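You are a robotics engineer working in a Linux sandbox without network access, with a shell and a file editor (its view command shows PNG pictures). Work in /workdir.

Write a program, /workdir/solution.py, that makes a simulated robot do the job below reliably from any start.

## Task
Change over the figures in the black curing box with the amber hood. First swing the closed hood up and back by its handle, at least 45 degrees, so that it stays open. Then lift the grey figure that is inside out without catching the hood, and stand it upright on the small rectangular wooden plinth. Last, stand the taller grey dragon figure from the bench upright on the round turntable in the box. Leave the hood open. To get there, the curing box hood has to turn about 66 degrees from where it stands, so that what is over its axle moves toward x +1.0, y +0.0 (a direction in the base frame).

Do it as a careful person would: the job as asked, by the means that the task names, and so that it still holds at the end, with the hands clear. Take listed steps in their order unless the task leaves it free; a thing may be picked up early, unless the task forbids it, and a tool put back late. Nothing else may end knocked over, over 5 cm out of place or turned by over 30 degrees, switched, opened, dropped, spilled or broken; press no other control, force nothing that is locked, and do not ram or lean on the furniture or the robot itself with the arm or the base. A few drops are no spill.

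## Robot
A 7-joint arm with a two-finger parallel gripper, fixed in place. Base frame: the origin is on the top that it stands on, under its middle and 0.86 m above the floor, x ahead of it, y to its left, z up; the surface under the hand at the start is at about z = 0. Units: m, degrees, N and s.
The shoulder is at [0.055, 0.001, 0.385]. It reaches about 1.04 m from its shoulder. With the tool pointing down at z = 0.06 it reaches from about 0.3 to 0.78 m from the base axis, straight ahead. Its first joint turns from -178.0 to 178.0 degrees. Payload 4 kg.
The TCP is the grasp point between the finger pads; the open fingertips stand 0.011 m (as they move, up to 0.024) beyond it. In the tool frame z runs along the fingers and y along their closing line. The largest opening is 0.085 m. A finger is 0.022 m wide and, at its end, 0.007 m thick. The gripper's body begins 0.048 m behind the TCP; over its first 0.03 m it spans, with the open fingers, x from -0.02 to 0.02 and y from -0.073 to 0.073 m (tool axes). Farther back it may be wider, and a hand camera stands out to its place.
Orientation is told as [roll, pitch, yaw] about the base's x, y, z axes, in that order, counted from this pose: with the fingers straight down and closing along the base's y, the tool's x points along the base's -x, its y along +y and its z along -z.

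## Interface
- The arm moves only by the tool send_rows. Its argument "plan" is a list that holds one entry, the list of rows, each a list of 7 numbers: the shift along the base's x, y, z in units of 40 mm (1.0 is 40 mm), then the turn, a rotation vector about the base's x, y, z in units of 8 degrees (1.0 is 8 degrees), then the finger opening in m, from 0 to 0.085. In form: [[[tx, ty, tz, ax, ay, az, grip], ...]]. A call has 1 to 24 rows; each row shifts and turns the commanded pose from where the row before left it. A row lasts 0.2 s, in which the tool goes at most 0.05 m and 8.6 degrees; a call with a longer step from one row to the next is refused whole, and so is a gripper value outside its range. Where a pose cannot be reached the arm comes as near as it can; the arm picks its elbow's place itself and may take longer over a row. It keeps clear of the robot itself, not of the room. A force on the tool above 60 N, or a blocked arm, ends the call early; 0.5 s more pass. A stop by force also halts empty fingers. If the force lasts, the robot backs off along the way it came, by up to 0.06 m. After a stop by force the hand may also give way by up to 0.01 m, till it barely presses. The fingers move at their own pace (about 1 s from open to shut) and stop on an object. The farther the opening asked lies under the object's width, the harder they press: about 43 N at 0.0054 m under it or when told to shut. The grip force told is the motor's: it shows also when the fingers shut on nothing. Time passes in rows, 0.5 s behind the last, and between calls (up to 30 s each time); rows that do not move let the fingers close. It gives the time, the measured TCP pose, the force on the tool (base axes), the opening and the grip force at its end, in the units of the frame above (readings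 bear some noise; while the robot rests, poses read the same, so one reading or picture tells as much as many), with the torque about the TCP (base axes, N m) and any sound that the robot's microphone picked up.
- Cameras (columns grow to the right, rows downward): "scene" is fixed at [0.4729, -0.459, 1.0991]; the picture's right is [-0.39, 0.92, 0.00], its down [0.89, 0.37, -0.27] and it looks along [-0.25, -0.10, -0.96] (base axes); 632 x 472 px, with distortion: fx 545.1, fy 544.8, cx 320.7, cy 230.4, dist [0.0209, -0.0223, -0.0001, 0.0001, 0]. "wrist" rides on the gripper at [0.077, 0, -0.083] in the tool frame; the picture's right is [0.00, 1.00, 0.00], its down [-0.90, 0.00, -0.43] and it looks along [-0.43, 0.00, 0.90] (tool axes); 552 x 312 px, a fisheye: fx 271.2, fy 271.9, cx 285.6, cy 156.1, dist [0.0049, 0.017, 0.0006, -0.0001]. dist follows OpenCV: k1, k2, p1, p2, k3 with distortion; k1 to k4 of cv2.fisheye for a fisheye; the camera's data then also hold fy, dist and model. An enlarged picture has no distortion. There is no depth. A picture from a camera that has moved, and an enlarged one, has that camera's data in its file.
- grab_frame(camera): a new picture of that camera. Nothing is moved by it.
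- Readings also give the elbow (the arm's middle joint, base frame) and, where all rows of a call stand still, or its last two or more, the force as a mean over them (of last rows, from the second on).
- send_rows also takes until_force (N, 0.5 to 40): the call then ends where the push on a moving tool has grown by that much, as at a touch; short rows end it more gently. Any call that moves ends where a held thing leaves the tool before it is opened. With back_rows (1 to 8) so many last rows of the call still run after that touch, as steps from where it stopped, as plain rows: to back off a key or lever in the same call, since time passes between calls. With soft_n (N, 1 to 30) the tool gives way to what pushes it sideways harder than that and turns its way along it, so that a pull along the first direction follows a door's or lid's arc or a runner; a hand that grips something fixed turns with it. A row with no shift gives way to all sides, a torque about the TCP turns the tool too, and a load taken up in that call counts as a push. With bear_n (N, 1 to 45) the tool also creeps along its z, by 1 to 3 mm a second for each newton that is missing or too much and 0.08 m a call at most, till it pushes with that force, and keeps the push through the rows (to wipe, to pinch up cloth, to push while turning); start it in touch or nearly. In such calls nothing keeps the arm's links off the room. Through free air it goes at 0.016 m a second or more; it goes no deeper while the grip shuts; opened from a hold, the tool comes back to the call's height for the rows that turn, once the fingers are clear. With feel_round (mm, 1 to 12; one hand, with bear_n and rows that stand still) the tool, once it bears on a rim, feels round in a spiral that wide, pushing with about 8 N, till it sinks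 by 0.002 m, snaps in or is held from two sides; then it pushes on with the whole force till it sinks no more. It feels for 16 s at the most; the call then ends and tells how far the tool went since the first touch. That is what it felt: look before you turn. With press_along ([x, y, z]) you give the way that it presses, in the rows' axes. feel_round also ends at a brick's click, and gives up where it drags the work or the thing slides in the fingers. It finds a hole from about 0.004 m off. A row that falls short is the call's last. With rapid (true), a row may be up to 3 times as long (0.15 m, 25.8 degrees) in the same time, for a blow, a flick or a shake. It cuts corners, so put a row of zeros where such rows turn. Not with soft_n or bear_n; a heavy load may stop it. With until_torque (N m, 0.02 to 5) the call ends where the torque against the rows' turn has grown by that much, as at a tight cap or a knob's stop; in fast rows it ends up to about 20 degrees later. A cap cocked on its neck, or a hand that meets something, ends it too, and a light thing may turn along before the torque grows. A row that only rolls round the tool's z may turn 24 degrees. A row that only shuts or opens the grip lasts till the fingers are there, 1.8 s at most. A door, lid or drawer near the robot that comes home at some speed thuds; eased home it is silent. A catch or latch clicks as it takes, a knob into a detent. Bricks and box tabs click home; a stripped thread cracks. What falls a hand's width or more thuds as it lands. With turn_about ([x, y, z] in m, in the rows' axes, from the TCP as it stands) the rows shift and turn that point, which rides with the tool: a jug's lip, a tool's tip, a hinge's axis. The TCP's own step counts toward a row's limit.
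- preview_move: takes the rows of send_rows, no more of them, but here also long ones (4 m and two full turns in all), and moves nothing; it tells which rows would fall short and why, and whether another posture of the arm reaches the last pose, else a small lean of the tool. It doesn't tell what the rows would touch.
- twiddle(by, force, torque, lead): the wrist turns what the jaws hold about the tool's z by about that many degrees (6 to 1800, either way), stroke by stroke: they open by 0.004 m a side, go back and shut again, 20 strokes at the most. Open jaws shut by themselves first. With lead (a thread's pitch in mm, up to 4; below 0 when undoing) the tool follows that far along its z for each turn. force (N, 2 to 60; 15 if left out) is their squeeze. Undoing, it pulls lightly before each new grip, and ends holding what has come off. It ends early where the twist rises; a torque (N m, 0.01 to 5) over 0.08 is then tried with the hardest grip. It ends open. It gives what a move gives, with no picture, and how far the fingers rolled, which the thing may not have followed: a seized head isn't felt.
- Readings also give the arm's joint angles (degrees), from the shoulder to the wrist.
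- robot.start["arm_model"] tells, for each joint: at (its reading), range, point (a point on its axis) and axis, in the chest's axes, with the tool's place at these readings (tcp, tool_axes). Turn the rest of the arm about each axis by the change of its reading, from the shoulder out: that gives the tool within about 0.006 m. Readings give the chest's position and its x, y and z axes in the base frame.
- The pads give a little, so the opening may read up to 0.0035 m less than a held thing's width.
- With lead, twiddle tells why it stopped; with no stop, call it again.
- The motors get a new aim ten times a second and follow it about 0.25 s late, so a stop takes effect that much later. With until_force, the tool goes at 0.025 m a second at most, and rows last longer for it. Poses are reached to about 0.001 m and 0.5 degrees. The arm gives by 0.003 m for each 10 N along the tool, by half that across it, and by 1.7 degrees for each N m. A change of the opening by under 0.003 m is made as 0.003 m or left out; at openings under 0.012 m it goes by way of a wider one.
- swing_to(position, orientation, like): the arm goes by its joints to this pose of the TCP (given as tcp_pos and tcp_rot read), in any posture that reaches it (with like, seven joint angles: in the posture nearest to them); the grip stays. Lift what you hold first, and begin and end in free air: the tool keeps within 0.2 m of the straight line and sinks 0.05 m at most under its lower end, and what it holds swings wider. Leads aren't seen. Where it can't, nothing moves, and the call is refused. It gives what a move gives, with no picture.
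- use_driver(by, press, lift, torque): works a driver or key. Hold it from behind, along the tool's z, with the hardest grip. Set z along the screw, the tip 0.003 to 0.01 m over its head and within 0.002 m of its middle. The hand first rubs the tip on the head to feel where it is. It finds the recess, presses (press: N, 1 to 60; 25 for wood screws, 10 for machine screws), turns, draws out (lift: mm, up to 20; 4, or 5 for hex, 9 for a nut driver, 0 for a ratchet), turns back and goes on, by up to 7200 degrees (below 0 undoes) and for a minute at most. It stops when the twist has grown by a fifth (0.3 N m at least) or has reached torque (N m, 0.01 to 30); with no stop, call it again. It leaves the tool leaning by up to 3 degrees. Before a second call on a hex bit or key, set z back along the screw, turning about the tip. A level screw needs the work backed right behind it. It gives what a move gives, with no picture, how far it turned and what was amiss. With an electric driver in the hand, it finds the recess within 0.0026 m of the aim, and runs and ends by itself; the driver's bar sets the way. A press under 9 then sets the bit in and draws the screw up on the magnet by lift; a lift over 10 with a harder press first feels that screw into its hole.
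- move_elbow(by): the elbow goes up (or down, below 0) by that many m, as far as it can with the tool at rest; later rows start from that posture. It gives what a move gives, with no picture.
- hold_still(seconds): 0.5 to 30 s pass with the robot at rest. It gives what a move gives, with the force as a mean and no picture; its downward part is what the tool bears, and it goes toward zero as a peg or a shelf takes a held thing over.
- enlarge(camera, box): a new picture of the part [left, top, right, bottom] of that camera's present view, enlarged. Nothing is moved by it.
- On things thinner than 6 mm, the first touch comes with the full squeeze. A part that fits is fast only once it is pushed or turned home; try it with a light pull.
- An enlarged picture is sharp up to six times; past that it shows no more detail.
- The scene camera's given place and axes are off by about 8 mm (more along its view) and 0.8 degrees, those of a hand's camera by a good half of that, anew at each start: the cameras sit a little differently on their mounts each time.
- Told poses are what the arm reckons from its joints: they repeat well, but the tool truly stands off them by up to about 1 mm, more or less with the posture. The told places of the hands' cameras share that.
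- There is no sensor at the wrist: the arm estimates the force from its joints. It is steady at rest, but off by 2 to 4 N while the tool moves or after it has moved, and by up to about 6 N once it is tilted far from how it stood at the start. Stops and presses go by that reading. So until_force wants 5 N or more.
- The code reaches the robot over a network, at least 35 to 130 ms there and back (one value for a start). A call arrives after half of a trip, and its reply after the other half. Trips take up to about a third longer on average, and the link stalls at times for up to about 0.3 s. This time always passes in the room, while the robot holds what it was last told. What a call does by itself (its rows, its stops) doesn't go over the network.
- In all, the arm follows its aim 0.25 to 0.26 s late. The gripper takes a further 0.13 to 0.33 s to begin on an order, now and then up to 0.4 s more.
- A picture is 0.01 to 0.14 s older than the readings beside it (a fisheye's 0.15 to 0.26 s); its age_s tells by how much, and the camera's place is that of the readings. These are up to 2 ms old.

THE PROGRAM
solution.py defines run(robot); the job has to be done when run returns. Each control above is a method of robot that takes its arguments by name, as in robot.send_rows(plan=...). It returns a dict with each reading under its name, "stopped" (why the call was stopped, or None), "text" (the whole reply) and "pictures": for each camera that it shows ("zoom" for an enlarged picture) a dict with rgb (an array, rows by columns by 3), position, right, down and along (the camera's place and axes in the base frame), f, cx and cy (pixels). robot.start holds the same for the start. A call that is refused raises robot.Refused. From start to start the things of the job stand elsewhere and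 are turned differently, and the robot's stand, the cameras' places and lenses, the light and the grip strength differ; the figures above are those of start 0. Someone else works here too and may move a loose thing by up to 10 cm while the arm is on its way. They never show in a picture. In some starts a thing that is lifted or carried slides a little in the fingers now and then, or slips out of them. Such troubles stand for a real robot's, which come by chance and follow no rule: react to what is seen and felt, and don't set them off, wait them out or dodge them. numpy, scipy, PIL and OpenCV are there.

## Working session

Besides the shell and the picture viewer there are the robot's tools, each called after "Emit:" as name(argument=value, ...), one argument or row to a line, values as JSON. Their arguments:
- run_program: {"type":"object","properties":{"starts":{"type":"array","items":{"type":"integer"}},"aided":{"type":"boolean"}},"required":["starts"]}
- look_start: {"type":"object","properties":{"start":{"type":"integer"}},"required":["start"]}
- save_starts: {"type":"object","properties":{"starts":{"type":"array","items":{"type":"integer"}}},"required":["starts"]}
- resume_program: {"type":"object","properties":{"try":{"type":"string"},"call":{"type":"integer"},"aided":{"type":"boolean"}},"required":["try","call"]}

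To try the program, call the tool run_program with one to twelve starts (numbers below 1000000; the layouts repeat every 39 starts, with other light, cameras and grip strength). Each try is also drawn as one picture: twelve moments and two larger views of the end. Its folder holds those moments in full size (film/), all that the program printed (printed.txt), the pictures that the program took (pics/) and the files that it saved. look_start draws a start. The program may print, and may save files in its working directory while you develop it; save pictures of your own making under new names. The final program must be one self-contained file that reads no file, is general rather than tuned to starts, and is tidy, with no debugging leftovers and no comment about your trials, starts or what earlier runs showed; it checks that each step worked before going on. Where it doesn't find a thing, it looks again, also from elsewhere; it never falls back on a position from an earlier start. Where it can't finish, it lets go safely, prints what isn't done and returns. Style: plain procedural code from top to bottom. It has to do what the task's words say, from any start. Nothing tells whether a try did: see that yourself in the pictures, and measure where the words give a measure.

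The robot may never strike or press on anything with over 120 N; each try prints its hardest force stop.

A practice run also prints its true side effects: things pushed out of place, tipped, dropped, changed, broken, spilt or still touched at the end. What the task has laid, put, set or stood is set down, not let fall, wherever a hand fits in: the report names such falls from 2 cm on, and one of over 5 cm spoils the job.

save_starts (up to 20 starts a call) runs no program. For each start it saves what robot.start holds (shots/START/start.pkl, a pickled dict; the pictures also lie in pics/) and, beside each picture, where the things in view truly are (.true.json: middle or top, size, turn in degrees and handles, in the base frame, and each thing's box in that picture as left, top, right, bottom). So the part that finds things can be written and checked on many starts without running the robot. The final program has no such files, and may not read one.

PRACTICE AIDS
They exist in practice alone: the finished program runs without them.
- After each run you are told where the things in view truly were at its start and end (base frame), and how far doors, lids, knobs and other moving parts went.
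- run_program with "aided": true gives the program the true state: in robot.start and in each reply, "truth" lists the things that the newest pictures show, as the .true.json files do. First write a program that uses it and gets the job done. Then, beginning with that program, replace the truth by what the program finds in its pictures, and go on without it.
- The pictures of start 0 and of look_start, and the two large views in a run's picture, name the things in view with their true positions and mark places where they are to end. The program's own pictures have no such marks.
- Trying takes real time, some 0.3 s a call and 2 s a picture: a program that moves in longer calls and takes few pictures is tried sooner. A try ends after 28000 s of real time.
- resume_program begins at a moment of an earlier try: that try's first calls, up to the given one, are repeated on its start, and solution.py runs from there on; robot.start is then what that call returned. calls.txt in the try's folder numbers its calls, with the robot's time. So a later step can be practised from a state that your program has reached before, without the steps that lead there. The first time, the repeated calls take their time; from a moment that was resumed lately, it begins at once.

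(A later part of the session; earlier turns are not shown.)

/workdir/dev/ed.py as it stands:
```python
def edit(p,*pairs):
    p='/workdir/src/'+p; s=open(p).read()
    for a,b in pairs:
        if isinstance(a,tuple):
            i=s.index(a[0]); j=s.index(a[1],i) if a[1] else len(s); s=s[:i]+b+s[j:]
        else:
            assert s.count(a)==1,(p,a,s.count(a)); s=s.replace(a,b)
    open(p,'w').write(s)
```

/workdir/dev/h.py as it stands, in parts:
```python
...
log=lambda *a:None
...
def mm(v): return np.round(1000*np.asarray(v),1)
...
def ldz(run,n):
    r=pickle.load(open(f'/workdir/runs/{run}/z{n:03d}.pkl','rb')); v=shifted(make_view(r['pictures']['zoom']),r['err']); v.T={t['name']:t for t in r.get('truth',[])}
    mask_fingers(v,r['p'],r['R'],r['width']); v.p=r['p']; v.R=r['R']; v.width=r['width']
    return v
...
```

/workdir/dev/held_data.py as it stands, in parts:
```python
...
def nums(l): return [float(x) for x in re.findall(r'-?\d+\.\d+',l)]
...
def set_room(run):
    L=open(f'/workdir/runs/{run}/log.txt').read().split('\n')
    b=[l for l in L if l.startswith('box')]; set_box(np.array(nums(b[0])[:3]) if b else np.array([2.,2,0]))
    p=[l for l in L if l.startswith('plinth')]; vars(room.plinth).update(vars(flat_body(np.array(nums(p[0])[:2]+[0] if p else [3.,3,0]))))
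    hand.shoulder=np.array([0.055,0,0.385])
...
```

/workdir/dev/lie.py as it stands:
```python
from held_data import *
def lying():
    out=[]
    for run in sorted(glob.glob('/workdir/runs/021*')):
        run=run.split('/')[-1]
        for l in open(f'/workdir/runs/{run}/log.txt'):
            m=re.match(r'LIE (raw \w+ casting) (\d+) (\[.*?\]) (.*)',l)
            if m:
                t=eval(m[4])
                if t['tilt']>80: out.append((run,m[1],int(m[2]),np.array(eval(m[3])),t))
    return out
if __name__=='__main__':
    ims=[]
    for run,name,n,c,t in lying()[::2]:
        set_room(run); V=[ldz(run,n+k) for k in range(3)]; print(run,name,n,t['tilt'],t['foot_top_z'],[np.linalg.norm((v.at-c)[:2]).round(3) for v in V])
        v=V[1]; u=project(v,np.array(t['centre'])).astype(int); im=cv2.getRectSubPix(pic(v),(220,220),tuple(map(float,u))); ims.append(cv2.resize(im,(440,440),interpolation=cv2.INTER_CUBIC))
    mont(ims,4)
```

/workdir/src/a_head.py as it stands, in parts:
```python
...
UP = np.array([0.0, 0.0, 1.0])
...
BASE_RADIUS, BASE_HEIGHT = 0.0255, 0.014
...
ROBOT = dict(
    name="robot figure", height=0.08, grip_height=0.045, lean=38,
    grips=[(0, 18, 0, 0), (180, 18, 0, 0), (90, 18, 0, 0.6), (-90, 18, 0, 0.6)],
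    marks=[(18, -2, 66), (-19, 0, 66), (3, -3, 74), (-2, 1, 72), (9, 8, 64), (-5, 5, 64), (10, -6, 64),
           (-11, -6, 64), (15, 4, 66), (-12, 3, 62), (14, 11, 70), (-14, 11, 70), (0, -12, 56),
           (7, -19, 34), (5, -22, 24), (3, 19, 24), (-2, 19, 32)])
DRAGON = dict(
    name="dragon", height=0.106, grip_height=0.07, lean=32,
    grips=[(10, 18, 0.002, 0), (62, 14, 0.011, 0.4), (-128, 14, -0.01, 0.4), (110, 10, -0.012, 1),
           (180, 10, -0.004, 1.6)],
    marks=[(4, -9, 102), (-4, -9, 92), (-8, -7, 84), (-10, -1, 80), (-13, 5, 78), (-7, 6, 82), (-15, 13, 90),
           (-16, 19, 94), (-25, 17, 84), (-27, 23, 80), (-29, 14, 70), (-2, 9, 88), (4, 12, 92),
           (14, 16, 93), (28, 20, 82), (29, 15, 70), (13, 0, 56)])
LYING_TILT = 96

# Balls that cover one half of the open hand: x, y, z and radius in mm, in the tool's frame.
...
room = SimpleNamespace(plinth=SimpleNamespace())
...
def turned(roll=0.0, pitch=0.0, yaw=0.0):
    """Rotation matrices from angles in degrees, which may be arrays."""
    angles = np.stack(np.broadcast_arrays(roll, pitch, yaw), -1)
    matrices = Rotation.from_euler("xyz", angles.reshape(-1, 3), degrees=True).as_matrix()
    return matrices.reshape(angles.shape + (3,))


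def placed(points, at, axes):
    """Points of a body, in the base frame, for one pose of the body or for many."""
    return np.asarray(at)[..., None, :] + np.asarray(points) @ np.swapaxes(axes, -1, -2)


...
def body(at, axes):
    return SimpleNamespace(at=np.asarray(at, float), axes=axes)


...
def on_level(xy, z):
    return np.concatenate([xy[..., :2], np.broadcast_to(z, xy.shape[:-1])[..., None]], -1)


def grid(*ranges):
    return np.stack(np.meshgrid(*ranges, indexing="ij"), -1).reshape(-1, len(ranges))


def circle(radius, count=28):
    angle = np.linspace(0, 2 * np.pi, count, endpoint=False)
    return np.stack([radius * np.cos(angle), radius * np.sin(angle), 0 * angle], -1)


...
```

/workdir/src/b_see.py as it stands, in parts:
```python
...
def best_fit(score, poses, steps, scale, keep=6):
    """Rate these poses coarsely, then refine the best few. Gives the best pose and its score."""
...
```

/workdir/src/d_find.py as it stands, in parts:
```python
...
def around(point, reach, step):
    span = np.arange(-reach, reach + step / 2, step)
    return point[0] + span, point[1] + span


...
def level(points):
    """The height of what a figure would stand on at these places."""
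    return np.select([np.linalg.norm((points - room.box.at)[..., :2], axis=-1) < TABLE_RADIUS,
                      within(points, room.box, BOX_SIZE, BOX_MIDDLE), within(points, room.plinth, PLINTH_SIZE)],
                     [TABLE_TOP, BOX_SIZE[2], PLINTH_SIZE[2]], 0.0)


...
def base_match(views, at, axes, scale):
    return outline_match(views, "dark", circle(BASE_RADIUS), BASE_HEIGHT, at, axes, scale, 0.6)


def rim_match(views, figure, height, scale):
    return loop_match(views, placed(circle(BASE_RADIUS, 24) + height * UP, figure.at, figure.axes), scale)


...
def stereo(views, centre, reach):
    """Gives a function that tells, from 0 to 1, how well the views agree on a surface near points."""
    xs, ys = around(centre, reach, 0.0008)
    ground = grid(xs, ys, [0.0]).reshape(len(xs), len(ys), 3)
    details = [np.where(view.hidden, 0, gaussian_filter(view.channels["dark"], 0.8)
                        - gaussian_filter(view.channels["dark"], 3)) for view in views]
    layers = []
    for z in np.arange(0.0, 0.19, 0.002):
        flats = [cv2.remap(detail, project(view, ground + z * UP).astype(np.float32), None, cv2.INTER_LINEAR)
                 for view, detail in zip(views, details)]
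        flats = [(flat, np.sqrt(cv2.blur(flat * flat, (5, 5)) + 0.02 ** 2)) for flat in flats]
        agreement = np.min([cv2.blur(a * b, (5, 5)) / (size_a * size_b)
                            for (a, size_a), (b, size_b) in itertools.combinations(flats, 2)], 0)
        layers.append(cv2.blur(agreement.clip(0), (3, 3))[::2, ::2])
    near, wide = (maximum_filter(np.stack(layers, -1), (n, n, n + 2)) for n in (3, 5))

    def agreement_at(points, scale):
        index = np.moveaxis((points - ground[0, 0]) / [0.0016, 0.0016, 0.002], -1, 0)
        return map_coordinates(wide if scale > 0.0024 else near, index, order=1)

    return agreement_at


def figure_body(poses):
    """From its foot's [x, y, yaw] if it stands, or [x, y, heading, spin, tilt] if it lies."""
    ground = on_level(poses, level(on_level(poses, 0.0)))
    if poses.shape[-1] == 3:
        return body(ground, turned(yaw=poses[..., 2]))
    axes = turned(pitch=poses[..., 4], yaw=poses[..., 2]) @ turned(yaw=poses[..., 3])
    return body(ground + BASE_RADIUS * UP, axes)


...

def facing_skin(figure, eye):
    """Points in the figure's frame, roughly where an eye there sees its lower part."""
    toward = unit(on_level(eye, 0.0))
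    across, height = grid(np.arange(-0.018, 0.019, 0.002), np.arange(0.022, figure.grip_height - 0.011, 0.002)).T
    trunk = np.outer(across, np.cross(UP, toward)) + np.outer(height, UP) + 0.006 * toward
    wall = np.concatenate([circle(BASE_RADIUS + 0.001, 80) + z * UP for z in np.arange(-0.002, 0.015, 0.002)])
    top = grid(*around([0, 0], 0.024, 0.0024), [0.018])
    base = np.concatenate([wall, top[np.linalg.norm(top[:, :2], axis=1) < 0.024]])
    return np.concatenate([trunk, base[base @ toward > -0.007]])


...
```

View /workdir/dev/v.png

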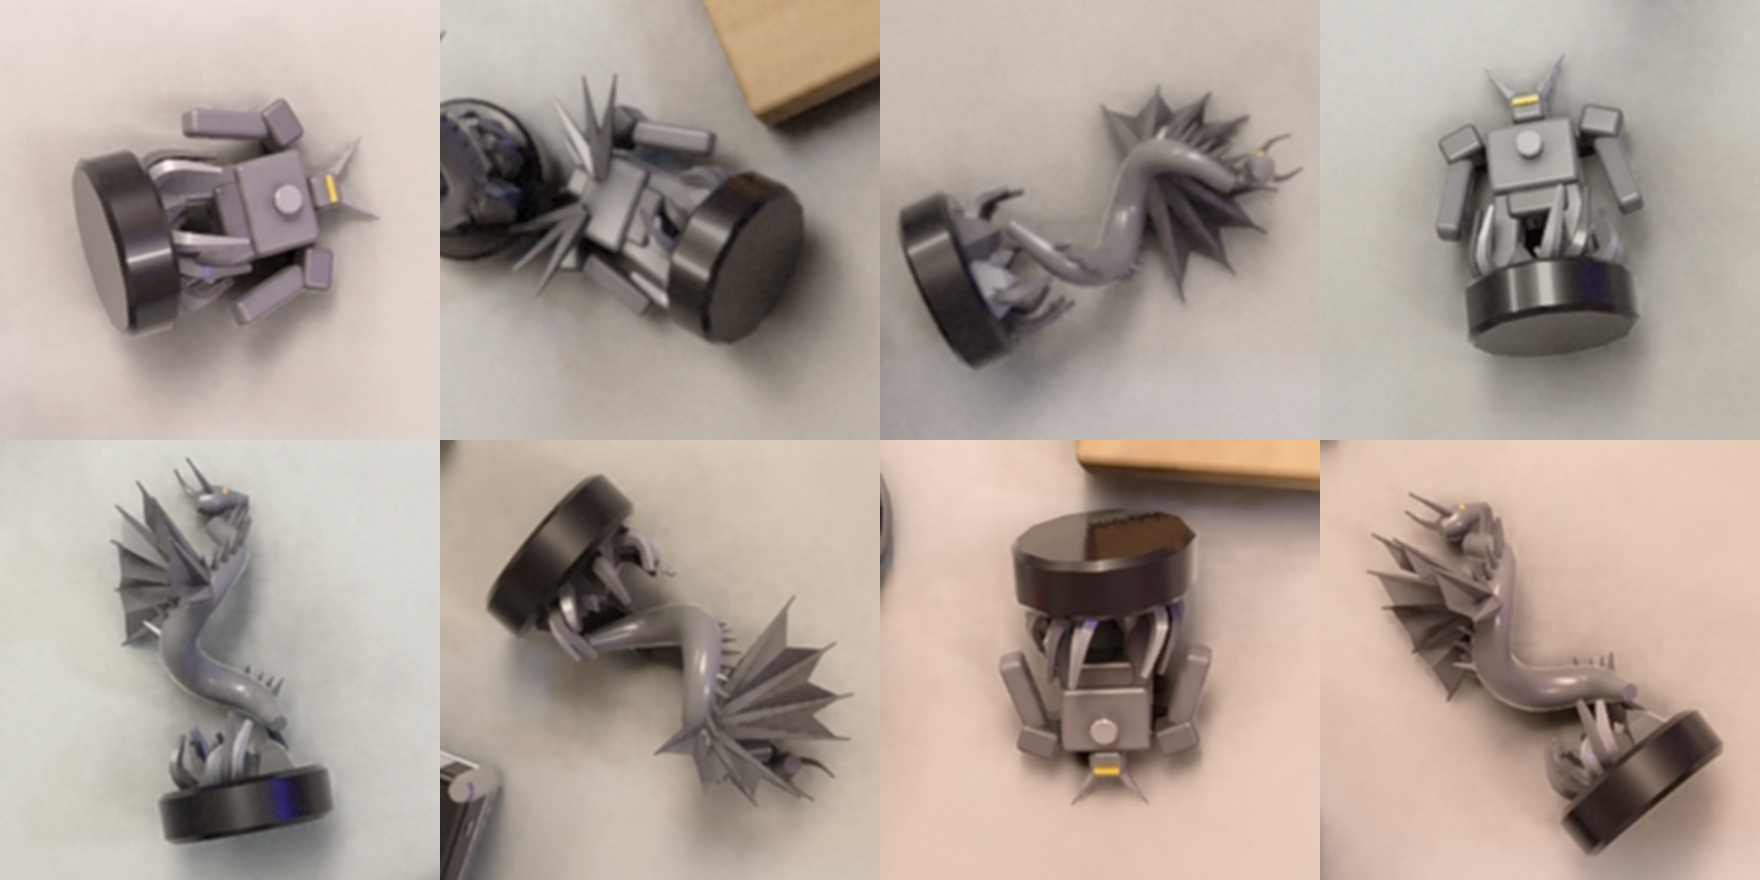

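```bash
cd /workdir/dev; cat > t25.py <<'EOF'
from lie import *
import sys
def fit_lying(figure,views,centre,tilt,reach=0.072):
    agreement = stereo(views, centre, reach + 0.05)
    marks = np.array(figure['marks']) / 1000
    beside = np.concatenate([circle(0.045, 8) + 0.04 * UP, circle(0.045, 8) + 0.07 * UP, circle(0.012, 4) + (figure['height'] + 0.025) * UP])
    def fb(p): return figure_body(np.concatenate([p,0*p[...,:1]+tilt],-1))
    def shape_match(thing, scale):
        on, off = (agreement(placed(points, thing.at, thing.axes), scale).mean(-1) for points in (marks, beside))
        return on - off
    def parts(p,scale):
        t=fb(p); return shape_match(t,scale),rim_match(views,t,0.0,scale),rim_match(views,t,BASE_HEIGHT,scale),base_match(views,t.at,t.axes,scale)
    def bs(p,scale):
        t=fb(np.c_[p,0*p[:,0]]); return base_match(views,t.at,t.axes,scale)
    P=grid(*around(centre,0.1,0.005),np.arange(0,360,15)); r=bs(P,0.004); P=P[np.argsort(-r)[:500]]
    P=np.concatenate([np.c_[P,0*P[:,0]+s] for s in range(0,360,30)])
    p,q=best_fit(lambda p,s:sum(parts(p,s)),P,[0.005,0.005,15,30],0.003)
    return fb(p),p,q,np.round([x[0] for x in parts(p[None],0.0012)],2)
k=int(sys.argv[1]); ims=[]
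for run,name,n,c,t in lying()[k::2]:
    set_room(run); V=[ldz(run,n+j) for j in range(3)]; F=DRAGON if 'dragon' in name else ROBOT; t0=time.time()
    b,p,q,pp=fit_lying(F,V,c,95 if F is DRAGON else 110)
    print(run[9:],name[4],n,p[2:].round(),round(q,2),pp,'err',mm(b.at+b.axes[:,2]*(0.053 if F is DRAGON else 0.0365)-t['centre']),round(time.time()-t0,1),flush=True)
for run in ('021_start22','021_start16')[k:k+1]:
    set_room(run)
    for n in range(33,78,3):
        V=[ldz(run,n+j) for j in range(3)]; c=np.mean([v.at for v in V],0)
        b,p,q,pp=fit_lying(DRAGON,V,c,95); print('false',n,p[:2].round(2),round(q,2),pp,flush=True)
EOF
python3 t25.py 0 > /tmp/o0 & python3 t25.py 1 > /tmp/o1; wait; cat /tmp/o0 /tmp/o1
```

```text
10 r 27 [120. 219.] 1.59 [0.39 0.43 0.19 0.56] err [-1.6 -0.4 -4. ] 2.8
11 r 26 [217. 316.] 1.77 [0.46 0.52 0.26 0.54] err [-0.1 -0.  -5. ] 2.8
11 d 46 [133. 276.] 1.88 [0.67 0.35 0.29 0.57] err [ 1.  -0.3 -3.1] 2.7
13 r 26 [199. 116.] 1.61 [0.48 0.47 0.19 0.48] err [-1.8  0.6 -4. ] 2.8
13 d 43 [198. 248.] 1.2 [0.   0.15 0.28 0.76] err [-1.2 -0.4 -0.1] 2.8
22 d 86 [ 69. 328.] 1.53 [0.48 0.32 0.13 0.59] err [-0.8  2.8 -2.1] 3.0
34 r 27 [ 11. 123.] 1.62 [0.52 0.41 0.18 0.52] err [-0.6  0.2 -4. ] 3.0
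34 d 45 [240.  29.] 1.99 [0.62 0.46 0.22 0.68] err [ 0.  -0.4 -0.1] 3.1
false 33 [ 0.07 -0.67] 0.83 [0.23 0.15 0.14 0.31]
false 36 [ 0.41 -0.56] 1.71 [0.21 0.62 0.38 0.49]
false 39 [ 0.07 -0.81] 1.55 [0.36 0.34 0.64 0.21]
false 42 [ 0.38 -0.57] 1.42 [0.21 0.27 0.53 0.42]
false 45 [ 0.43 -0.56] 1.32 [0.19 0.51 0.5  0.11]
false 48 [ 0.24 -0.68] 1.57 [0.23 0.33 0.76 0.26]
false 51 [ 0.39 -0.36] 0.71 [0.49 0.04 0.05 0.13]
false 54 [ 0.23 -0.69] 1.57 [0.15 0.56 0.56 0.3 ]
false 57 [ 0.2  -0.27] 1.32 [0.16 0.67 0.19 0.31]
false 60 [ 0.2  -0.27] 1.28 [0.12 0.63 0.25 0.29]
false 63 [ 0.1  -0.27] 1.35 [0.05 0.68 0.24 0.36]
false 66 [ 0.07 -0.8 ] 1.44 [0.33 0.28 0.62 0.21]
false 69 [ 0.25 -0.27] 1.29 [0.12 0.6  0.31 0.26]
false 72 [ 0.06 -0.27] 1.31 [0.03 0.69 0.29 0.3 ]
false 75 [ 0.32 -0.21] 1.44 [0.05 0.5  0.55 0.34]
10 r 30 [117. 197.] 1.76 [0.38 0.49 0.24 0.61] err [-0.2  0.3 -4. ] 2.8
11 r 29 [218. 141.] 1.47 [0.39 0.37 0.16 0.54] err [ 0.2 -0.1 -5. ] 2.8
11 d 49 [134. 276.] 1.8 [0.69 0.35 0.21 0.55] err [ 0.6 -0.4 -3.1] 2.9
13 r 29 [199.  91.] 1.76 [0.41 0.46 0.34 0.55] err [-2.5  0.6 -4. ] 2.8
13 d 46 [199.  27.] 1.83 [0.68 0.39 0.32 0.45] err [-0.7 -2.6 -0.1] 2.8
22 d 89 [ 92. 147.] 1.6 [0.3  0.42 0.47 0.42] err [119.   17.8  -2.1] 2.9
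34 r 30 [ 12. 102.] 1.54 [0.51 0.34 0.21 0.49] err [-0.6  0.3 -4. ] 3.0
34 d 48 [240.  29.] 2.08 [0.66 0.48 0.26 0.66] err [-0.2 -0.2 -0.1] 3.2
false 33 [ 0.04 -0.68] 0.83 [0.   0.28 0.19 0.35]
false 36 [ 0.42 -0.56] 1.74 [0.21 0.62 0.38 0.52]
false 39 [ 0.17 -0.27] 1.48 [0.13 0.66 0.3  0.38]
false 42 [ 0.09 -0.27] 1.42 [0.05 0.67 0.29 0.4 ]
false 45 [ 0.38 -0.57] 1.34 [0.2  0.25 0.49 0.41]
false 48 [ 0.17 -0.27] 1.42 [0.09 0.62 0.25 0.43]
false 51 [ 0.41 -0.56] 1.17 [0.2  0.45 0.43 0.08]
false 54 [ 0.41 -0.36] 0.65 [ 0.44 -0.01  0.04  0.17]
false 57 [ 0.33 -0.27] 1.32 [0.17 0.58 0.19 0.37]
false 60 [ 0.11 -0.88] 1.6 [0.28 0.39 0.65 0.28]
false 63 [ 0.16 -0.07] 1.57 [0.   0.53 0.69 0.33]
false 66 [ 0.13 -0.21] 1.24 [0.28 0.17 0.6  0.19]
false 69 [ 0.43 -0.82] 1.27 [0.32 0.57 0.24 0.14]
false 72 [ 0.3  -0.27] 1.34 [0.07 0.65 0.26 0.36]
false 75 [ 0.34 -0.26] 1.58 [0.08 0.45 0.66 0.38]
```

```bash
cd /workdir/dev; cat > /tmp/e.py <<'EOF'
import sys; sys.path.insert(0,'/workdir/dev')
from ed import edit
edit('d_find.py',(("def figure_body","def facing_skin"),'''def standing_body(poses):
    """From its foot's [x, y, yaw]."""
    return body(on_level(poses, level(on_level(poses, 0.0))), turned(yaw=poses[..., 2]))


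def lying_body(poses, tilt):
    """From its foot's [x, y, heading, spin]."""
    foot = standing_body(poses)
    return body(foot.at + (BASE_RADIUS + 0.002) * UP, foot.axes @ turned(pitch=tilt) @ turned(yaw=poses[..., 3]))


def fit_figure(figure, views, centre):
    """The figure near the centre, standing or else lying, or None."""
    agreement = stereo(views, centre, 0.125)
    marks = np.array(figure.marks) / 1000
    beside = np.concatenate([circle(0.045, 8) + 0.04 * UP, circle(0.045, 8) + 0.07 * UP,
                             circle(0.012, 4) + (figure.height + 0.025) * UP])
    other = next(other for other in room.figures if other is not figure)

    def shape_match(thing, scale):
        on, off = (agreement(placed(points, thing.at, thing.axes), scale).mean(-1) for points in (marks, beside))
        return on - off - (np.linalg.norm(thing.at - other.at, axis=-1) < 0.03)

    def search(make, foot_match, poses, steps):
        """The best pose as a body, with how well its shape and its foot show."""
        rated = np.concatenate([shape_match(make(part), 0.003) for part in np.array_split(poses, 20)])
        pose = best_fit(lambda p, scale: shape_match(make(p), scale) + foot_match(make(p), scale),
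                        poses[np.argsort(-rated)[:6000]], steps, 0.003)[0]
        return make(pose), shape_match(make(pose), 0.0012), foot_match(make(pose), 0.0012)

    turns = np.arange(0, 360, 15)
    found, shape, foot = search(standing_body, lambda thing, scale: rim_match(views, thing, BASE_HEIGHT, scale),
                                grid(*around(centre, 0.072, 0.004), turns), [0.004, 0.004, 15])
    log("fit", figure.name, found.at.round(3), round(np.degrees(np.arctan2(*found.axes[1::-1, 0]))), round(shape, 2), round(foot, 2))
    if shape > 0.42 and shape + foot > 0.78:
        return found
    found, shape, foot = search(lambda poses: lying_body(poses, figure.lying_tilt),
                                lambda thing, scale: base_match(views, thing.at, thing.axes, scale),
                                grid(*around(centre, 0.095, 0.005), turns, turns[::2]), [0.005, 0.005, 15, 30])
    log("lying", figure.name, found.at.round(3), found.axes[:, 2].round(2), round(shape, 2), round(foot, 2))
    return found if shape > 0.35 and shape + foot > 0.85 else None


'''))
edit('a_head.py',("grip_height=0.045, lean=38,","grip_height=0.045, lean=38, lying_tilt=110,"),("grip_height=0.07, lean=32,","grip_height=0.07, lean=32, lying_tilt=95,"),("LYING_TILT = 96\n",""))
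EOF
python3 /tmp/e.py; cat > t25.py <<'EOF'
from lie import *
import sys,h
L=[]; h.log=lambda *a:L.append(a)
def mk(F): 
    f=SimpleNamespace(**F); room.figures=[f,body([9,9,9],None)]; return f
k=int(sys.argv[1]); ims=[]
for run,name,n,c,t in lying()[k::2]:
    set_room(run); V=[ldz(run,n+j) for j in range(3)]; F=DRAGON if 'dragon' in name else ROBOT; t0=time.time()
    b=fit_figure(mk(F),V,c)
    print(run[9:],name[4],n,L[-2][-2:] if L[-1][0]=='lying' else 'STAND',L[-1][-2:],'err',b and mm(b.at+b.axes[:,2]*(0.053 if F is DRAGON else 0.0365)-t['centre']),round(time.time()-t0,1),flush=True)
for run in ('021_start22','021_start16')[k:k+1]:
    set_room(run)
    for n in range(36,78,3):
        V=[ldz(run,n+j) for j in range(3)]; c=np.mean([v.at for v in V],0); s=''
        for F in (DRAGON,ROBOT):
            b=fit_figure(mk(F),V,c); s+=f" {L[-2][-2:]} {L[-1][2][:2].round(2)} {L[-1][-2:]} {'!!!' if b else ''}"
        print('false',n,s,flush=True)
EOF
python3 t25.py 0 > /tmp/o0 & python3 t25.py 1 > /tmp/o1; wait; cat /tmp/o0 /tmp/o1 | sed 's/np.float64//g; s/np.float32//g; s/[()]//g'
```

```text
10 r 27 0.33, 0.32 0.47, 0.55 err [-0.7  0.4 -2. ] 4.3
11 r 26 STAND 0.61, 0.48 err [20.6 15.5 18.5] 1.6
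11 d 46 0.14, 0.27 0.73, 0.58 err [ 0.5 -0.8 -1.1] 4.2
13 r 26 0.4, 0.34 0.58, 0.49 err [-1.5 -1.1 -2. ] 4.0
13 d 43 0.0, 0.22 0.44, 0.12 err None 4.2
22 d 86 0.14, 0.24 0.57, 0.6 err [-2.4  3.8 -0.1] 4.5
34 r 27 0.37, 0.38 0.6, 0.53 err [-0.3 -0.5 -2. ] 4.4
34 d 45 0.13, 0.28 0.65, 0.69 err [ 0.3 -0.5  1.9] 4.4
false 36  0.49, 0.12 [ 0.42 -0.48] 0.55, 0.25  0.07, 0.25 [ 0.3  -0.61] 0.7, 0.11 
false 39  0.18, 0.24 [ 0.01 -0.77] 0.58, 0.35 !!! 0.2, 0.32 [-0.   -0.84] 0.45, 0.26 
false 42  0.44, 0.11 [ 0.4 -0.5] 0.58, 0.2  0.15, 0.11 [ 0.34 -0.56] 0.52, 0.21 
false 45  0.28, 0.18 [ 0.32 -0.67] 0.61, 0.19  0.34, 0.1 [ 0.31 -0.68] 0.74, 0.26 !!!
false 48  0.14, 0.43 [ 0.26 -0.81] 0.61, 0.23  0.28, 0.43 [ 0.3  -0.74] 0.68, 0.24 !!!
false 51  0.35, 0.1 [ 0.41 -0.36] 0.55, 0.13  0.14, 0.05 [ 0.34 -0.29] 0.36, 0.14 
false 54  0.28, 0.19 [ 0.24 -0.81] 0.61, 0.2  0.18, 0.27 [ 0.34 -0.76] 0.67, 0.21 !!!
false 57  0.21, 0.15 [ 0.16 -0.23] 0.6, 0.12  0.18, 0.11 [ 0.2  -0.23] 0.51, 0.19 
false 60  0.2, 0.12 [ 0.15 -0.22] 0.48, 0.15  0.1, 0.21 [ 0.23 -0.15] 0.36, 0.28 
false 63  0.17, 0.11 [ 0.12 -0.22] 0.4, 0.12  0.17, 0.11 [ 0.11 -0.21] 0.36, 0.26 
false 66  0.2, 0.18 [ 0.01 -0.77] 0.56, 0.35 !!! 0.19, 0.3 [-0.   -0.84] 0.44, 0.25 
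false 69  0.13, 0.22 [ 0.29 -0.22] 0.49, 0.15  0.18, 0.1 [ 0.34 -0.22] 0.51, 0.19 
false 72  0.09, 0.15 [-0.02 -0.22] 0.33, 0.16  0.11, 0.17 [ 0.06 -0.26] 0.33, 0.34 
false 75  0.29, 0.11 [ 0.44 -0.26] 0.39, 0.33  0.35, 0.05 [ 0.4  -0.25] 0.47, 0.22 
10 r 30 0.33, 0.31 0.47, 0.61 err [-1.1  0.1 -2. ] 4.2
11 r 29 0.41, 0.54 0.42, 0.53 err [ 0.7 -0.7 -3. ] 4.2
11 d 49 0.13, 0.27 0.74, 0.58 err [ 0.6 -0.  -1.1] 4.0
13 r 29 0.4, 0.36 0.49, 0.56 err [-2.2 -0.2 -2. ] 4.1
13 d 46 0.14, 0.31 0.68, 0.54 err [-0.9 -2.4  1.9] 4.3
22 d 89 0.18, 0.25 0.59, 0.48 err [-3.5  6.9 -0.1] 4.4
34 r 30 0.29, 0.45 0.63, 0.38 err [ 3.2  2.  -2. ] 4.1
34 d 48 0.14, 0.29 0.69, 0.67 err [ 0.1 -0.2  1.9] 4.4
false 36  0.37, 0.22 [ 0.39 -0.49] 0.53, 0.24  0.08, 0.25 [ 0.31 -0.61] 0.65, 0.14 
false 39  0.23, 0.11 [ 0.13 -0.23] 0.58, 0.13  0.27, -0.0 [ 0.14 -0.21] 0.36, 0.35 
false 42  0.22, 0.11 [ 0.08 -0.26] 0.18, 0.3  0.17, 0.07 [ 0.09 -0.21] 0.37, 0.34 
false 45  0.41, 0.14 [ 0.39 -0.5 ] 0.53, 0.24  0.07, 0.12 [ 0.4  -0.56] 0.62, 0.1 
false 48  0.14, 0.2 [ 0.12 -0.23] 0.44, 0.2  0.23, 0.08 [ 0.22 -0.16] 0.47, 0.16 
false 51  0.26, 0.18 [ 0.31 -0.67] 0.56, 0.22  0.25, 0.16 [ 0.31 -0.68] 0.74, 0.27 !!!
false 54  0.41, 0.07 [ 0.38 -0.36] 0.51, 0.16  0.14, 0.07 [ 0.33 -0.31] 0.37, 0.08 
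false 57  0.21, 0.12 [ 0.34 -0.25] 0.41, 0.21  0.15, 0.12 [ 0.3  -0.17] 0.6, 0.11 
false 60  0.12, 0.21 [ 0.04 -0.85] 0.57, 0.22  0.15, 0.23 [ 0.08 -0.85] 0.5, 0.18 
false 63  0.38, 0.28 [ 0.2  -0.25] 0.55, 0.13  0.41, 0.01 [ 0.14 -0.26] 0.35, 0.35 
false 66  0.24, 0.17 [ 0.12 -0.22] 0.46, 0.15  0.4, 0.01 [ 0.13 -0.26] 0.37, 0.24 
false 69  0.18, 0.26 [ 0.33 -0.72] 0.43, 0.29  0.22, 0.17 [ 0.31 -0.69] 0.68, 0.18 !!!
false 72  0.19, 0.2 [ 0.43 -0.27] 0.31, 0.32  0.16, 0.14 [ 0.43 -0.26] 0.56, 0.09 
false 75  0.34, 0.16 [ 0.35 -0.27] 0.33, 0.16  0.23, 0.16 [ 0.38 -0.26] 0.5, 0.32 
```

```bash
cd /workdir/dev; cat tri.py | head -40; cat > /tmp/e.py <<'EOF'
import sys; sys.path.insert(0,'/workdir/dev')
from ed import edit
edit('d_find.py',(("    def search(make","def facing_skin"),'''    def lying_foot(poses, scale):
        thing = lying_body(poses, figure.lying_tilt)
        return base_match(views, thing.at, thing.axes, scale)

    turns = np.arange(0, 360, 15)
    poses = grid(*around(centre, 0.095, 0.005), turns, [0.0])
    poses = (poses[np.argsort(-lying_foot(poses, 0.004))[:400], None] + np.outer(turns[::2], [0, 0, 0, 1]))
    pose = best_fit(lambda p, scale: shape_match(lying_body(p, figure.lying_tilt), scale) + 2 * lying_foot(p, scale),
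                    poses.reshape(-1, 4), [0.005, 0.005, 15, 30], 0.003)[0]
    found = lying_body(pose, figure.lying_tilt)
    log("lying", figure.name, found.at.round(3), found.axes[:, 2].round(2), round(shape_match(found, 0.0012), 2), round(lying_foot(pose, 0.0012), 2))
    if shape_match(found, 0.0012) > 0.33 and lying_foot(pose, 0.0012) > 0.45 and 0:
        return found

    def score(poses, scale):
        thing = standing_body(poses)
        return shape_match(thing, scale) + rim_match(views, thing, BASE_HEIGHT, scale)

    poses = grid(*around(centre, 0.072, 0.004), turns)
    poses = poses[np.argsort(-shape_match(standing_body(poses), 0.003))[:6000]]
    pose, rating = best_fit(score, poses, [0.004, 0.004, 15], 0.003)
    found = standing_body(pose)
    log("fit", figure.name, pose.round(3), round(base_match(views, found.at, found.axes, 0.0012), 2), round(shape_match(found, 0.0012), 2), round(rating, 2))
    return found if rating > 0.78 and shape_match(found, 0.0012) > 0.42 else None


'''))
EOF
python3 /tmp/e.py; cat > t25.py <<'EOF'
from lie import *
import sys,h
L=[]; h.log=lambda *a:L.append(a)
def mk(F,V=None): 
    o=[v.T[n] for v in V for n in v.T if n.startswith('raw') and ('dragon' in n)!=(F is DRAGON)]
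    f=SimpleNamespace(**F); room.figures=[f,body(np.r_[o[0]['centre'][:2],max(o[0]['foot_top_z'][0],0)] if o else [9,9,9],None)]; return f
k=int(sys.argv[1]); ims=[]
def show(): return f"L{L[-2][-2:]} S{L[-1][-3:]}"
for run,name,n,c,t in lying()[k::2]:
    set_room(run); V=[ldz(run,n+j) for j in range(3)]; F=DRAGON if 'dragon' in name else ROBOT; t0=time.time()
    b=fit_figure(mk(F,V),V,c)
    print(run[9:],name[4],n,show(),'err',mm(L[-2][2]+L[-2][3]*(0.053 if F is DRAGON else 0.0365)-t['centre']).round(),round(time.time()-t0,1),flush=True)
for run in ('021_start22','021_start16')[k:k+1]:
    set_room(run); R=[]
    for n in range(36,78,3):
        V=[ldz(run,n+j) for j in range(3)]; c=np.mean([v.at for v in V],0); s=''
        for F in (DRAGON,ROBOT):
            b=fit_figure(mk(F,V),V,c); R.append(L[-2][-2:])
    print('false',[r for r in R if r[0]>0.25 and r[1]>0.33],flush=True)
R=[]
for run in ['019_start1','019_start2','019_start5','019_start33','021_start10','021_start13','021_start34','021_start11'][k::2]:
    set_room(run); LL=open(f'/workdir/runs/{run}/log.txt').read().split('\n')
    for i,l in enumerate(LL):
        if l.startswith('fit'):
            n=int([x for x in LL[:i] if x.startswith('    z')][-1].split()[0][1:]); V=[ldz(run,n-j) for j in range(3)]; F=DRAGON if 'dragon' in l else ROBOT
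            b=fit_figure(mk(F,V),V,np.array(nums(l)[:2]+[0])); R.append(F['name'][0]+('T ' if nums(l)[0]>0.4 else ' ')+show())
print('standing',' | '.join(R))
EOF
python3 t25.py 0 > /tmp/o0 & python3 t25.py 1 > /tmp/o1; wait; cat /tmp/o0 /tmp/o1 | sed 's/np.float64//g; s/np.float32//g; s/[(),]//g; s/0\././g'
```

```text
from h import *
import re
NAMES={'dragon':'raw dragon casting','robot figure':'raw robot casting'}
def triples():
    """(id, loader) for all stereo triples"""
    out=[]
    for s in STARTS2:
        for k,nm in (('d','dragon'),('r','robot figure')): out.append((f'014_start{s}',k,nm))
    for run in sorted(glob.glob('/workdir/runs/01[56]*')+glob.glob('/workdir/runs/0[2-9]*')):
        try: L=open(run+'/log.txt').read().split('\n')
        except Exception: continue
        for i,l in enumerate(L):
            m=re.match(r'fit (dragon|robot figure) False',l)
            if m:
                zs=[int(x.split()[0][1:]) for x in L[:i] if x.startswith('    z')][-3:]
                out.append((run.split('/')[-1],zs,m[1]))
    return out
def get(c):
    run,k,nm=c
    if isinstance(k,str):
        V,T,e=dataset2(int(run.split('start')[1])); vs=[V[k+str(i)] for i in range(3)]; TT=T
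    else:
        vs=[ldz(run,n) for n in k]; TT={}
        for n in (2,3,4,5,6,7): TT.update(ldz(run,n).T)
    T={}
    for v in vs: T.update(v.T)
    if 'curing box hood' in TT:
        room.box=flat_body(np.array([0.465,TT['curing box hood']['pivot'][1],0])); p={**TT,**T}['statue plinth']; room.plinth=flat_body(np.r_[p['centre'][:2],p['yaw']])
    # where the views look
    A=sum(np.eye(3)-np.outer(d,d) for d in (rays(v,np.array([276.,276])) for v in vs)); b=sum((np.eye(3)-np.outer(d,d))@v.at for v,d in ((v,rays(v,np.array([276.,276]))) for v in vs))
    centre=np.linalg.solve(A,b)
    t=T.get(NAMES[nm]); return vs,centre,t,T
def volume(views,centre,reach,s1=0.8,s2=3,floor=0.02,win=5,cell=0.0008):
    xs, ys = around(centre, reach, cell)
    ground = grid(xs, ys, [0.0]).reshape(len(xs), len(ys), 3)
    heights = np.arange(0.0, 0.17, 0.002)
    details = [np.where(view.hidden, 0, cv2.GaussianBlur(view.channels["dark"], (0, 0), s1)
                        - cv2.GaussianBlur(view.channels["dark"], (0, 0), s2)) for view in views]
    agreement = []
    for z in heights:
10 r 27 L.46 .55 S.17 .33 .65 err [-2. -. -2.] 2.9
11 r 26 L.48 .61 S.44 .61 1.09 err [-.  . -3.] 2.8
11 d 46 L.71 .58 S.26 .14 .42 err [ 1. -1. -2.] 2.7
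13 r 26 L.52 .52 S.1 .4 .74 err [-2. -. -2.] 2.9
13 d 43 L.0 .77 S.27 .0 .22 err [-2.  1.  1.] 2.9
22 d 86 L.56 .61 S.17 .14 .38 err [-2.  3. -1.] 2.8
34 r 27 L.61 .54 S.28 .37 .75 err [-.  . -2.] 2.8
34 d 45 L.64 .69 S.27 .13 .42 err [ . -1.  1.] 2.9
false [.55 .36 .38 .42 .54 .36 .33 .34 .39 .34]
standing d L.36 .26 S.7 .76 1.35 | rT L.59 .15 S.13 .76 1.13 | r L.51 .33 S.66 .72 1.28 | d L.36 .26 S.69 .73 1.33 | dT L.56 .24 S.02 .66 1.14 | r L.5 .42 S.65 .72 1.29 | d L.43 .36 S.61 .68 1.29 | rT L.52 .24 S-.04 .63 .93 | r L.43 .47 S.59 .7 1.27 | d L.44 .38 S.62 .68 1.31 | d L.44 .27 S.64 .73 1.34 | dT L.33 .31 S.05 .53 .99 | r L.51 .3 S.6 .7 1.28 | rT L.47 .21 S.18 .72 1.11 | r L.14 .4 S.7 .77 1.39 | d L.42 .31 S.73 .73 1.32 | d L.34 .25 S.68 .69 1.26 | rT L.67 .2 S.17 .74 1.16 | r L.43 .42 S.71 .7 1.28 | d L.5 .27 S.68 .75 1.32 | d L.0 .46 S.71 .76 1.31
10 r 30 L.45 .6 S.16 .33 .64 err [-.  . -2.] 2.9
11 r 29 L.42 .54 S.31 .35 .8 err [ 1.  . -3.] 2.8
11 d 49 L.76 .56 S.21 .13 .4 err [ .  . -2.] 2.8
13 r 29 L.5 .56 S.09 .4 .76 err [-2. -1. -2.] 2.9
13 d 46 L.67 .56 S.23 .14 .45 err [-1. -2.  1.] 2.9
22 d 89 L.42 .59 S.23 .18 .43 err [-32. -8.  -1.] 2.8
34 r 30 L.58 .41 S.25 .33 .74 err [ 3. -4. -2.] 2.8
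34 d 48 L.68 .67 S.26 .14 .43 err [. . 1.] 2.9
false [.35 .36 .37 .34 .35 .35 .26 .36]
standing d L.48 .24 S.61 .76 1.36 | rT L.58 .19 S.04 .73 1.01 | r L.56 .29 S.58 .82 1.39 | d L.54 .25 S.59 .75 1.34 | d L.53 .35 S.49 .64 1.2 | rT L.54 .19 S-.03 .61 .98 | rT L.48 .18 S.04 .76 1.14 | r L.39 .36 S.66 .68 1.27 | d L.57 .36 S.48 .61 1.16 | d L.45 .3 S.7 .7 1.28 | dT L.38 .25 S.05 .51 .91 | r L.44 .35 S.64 .7 1.27 | rT L.57 .2 S.04 .79 1.14 | r L.04 .46 S.72 .74 1.35 | d L.68 .31 S.72 .8 1.42 | d L.54 .32 S.7 .79 1.4 | rT L.56 .19 S.01 .7 1.04 | r L.13 .41 S.65 .82 1.43 | d L.43 .49 S.56 .66 1.2 | d L.54 .32 S.7 .81 1.4
```

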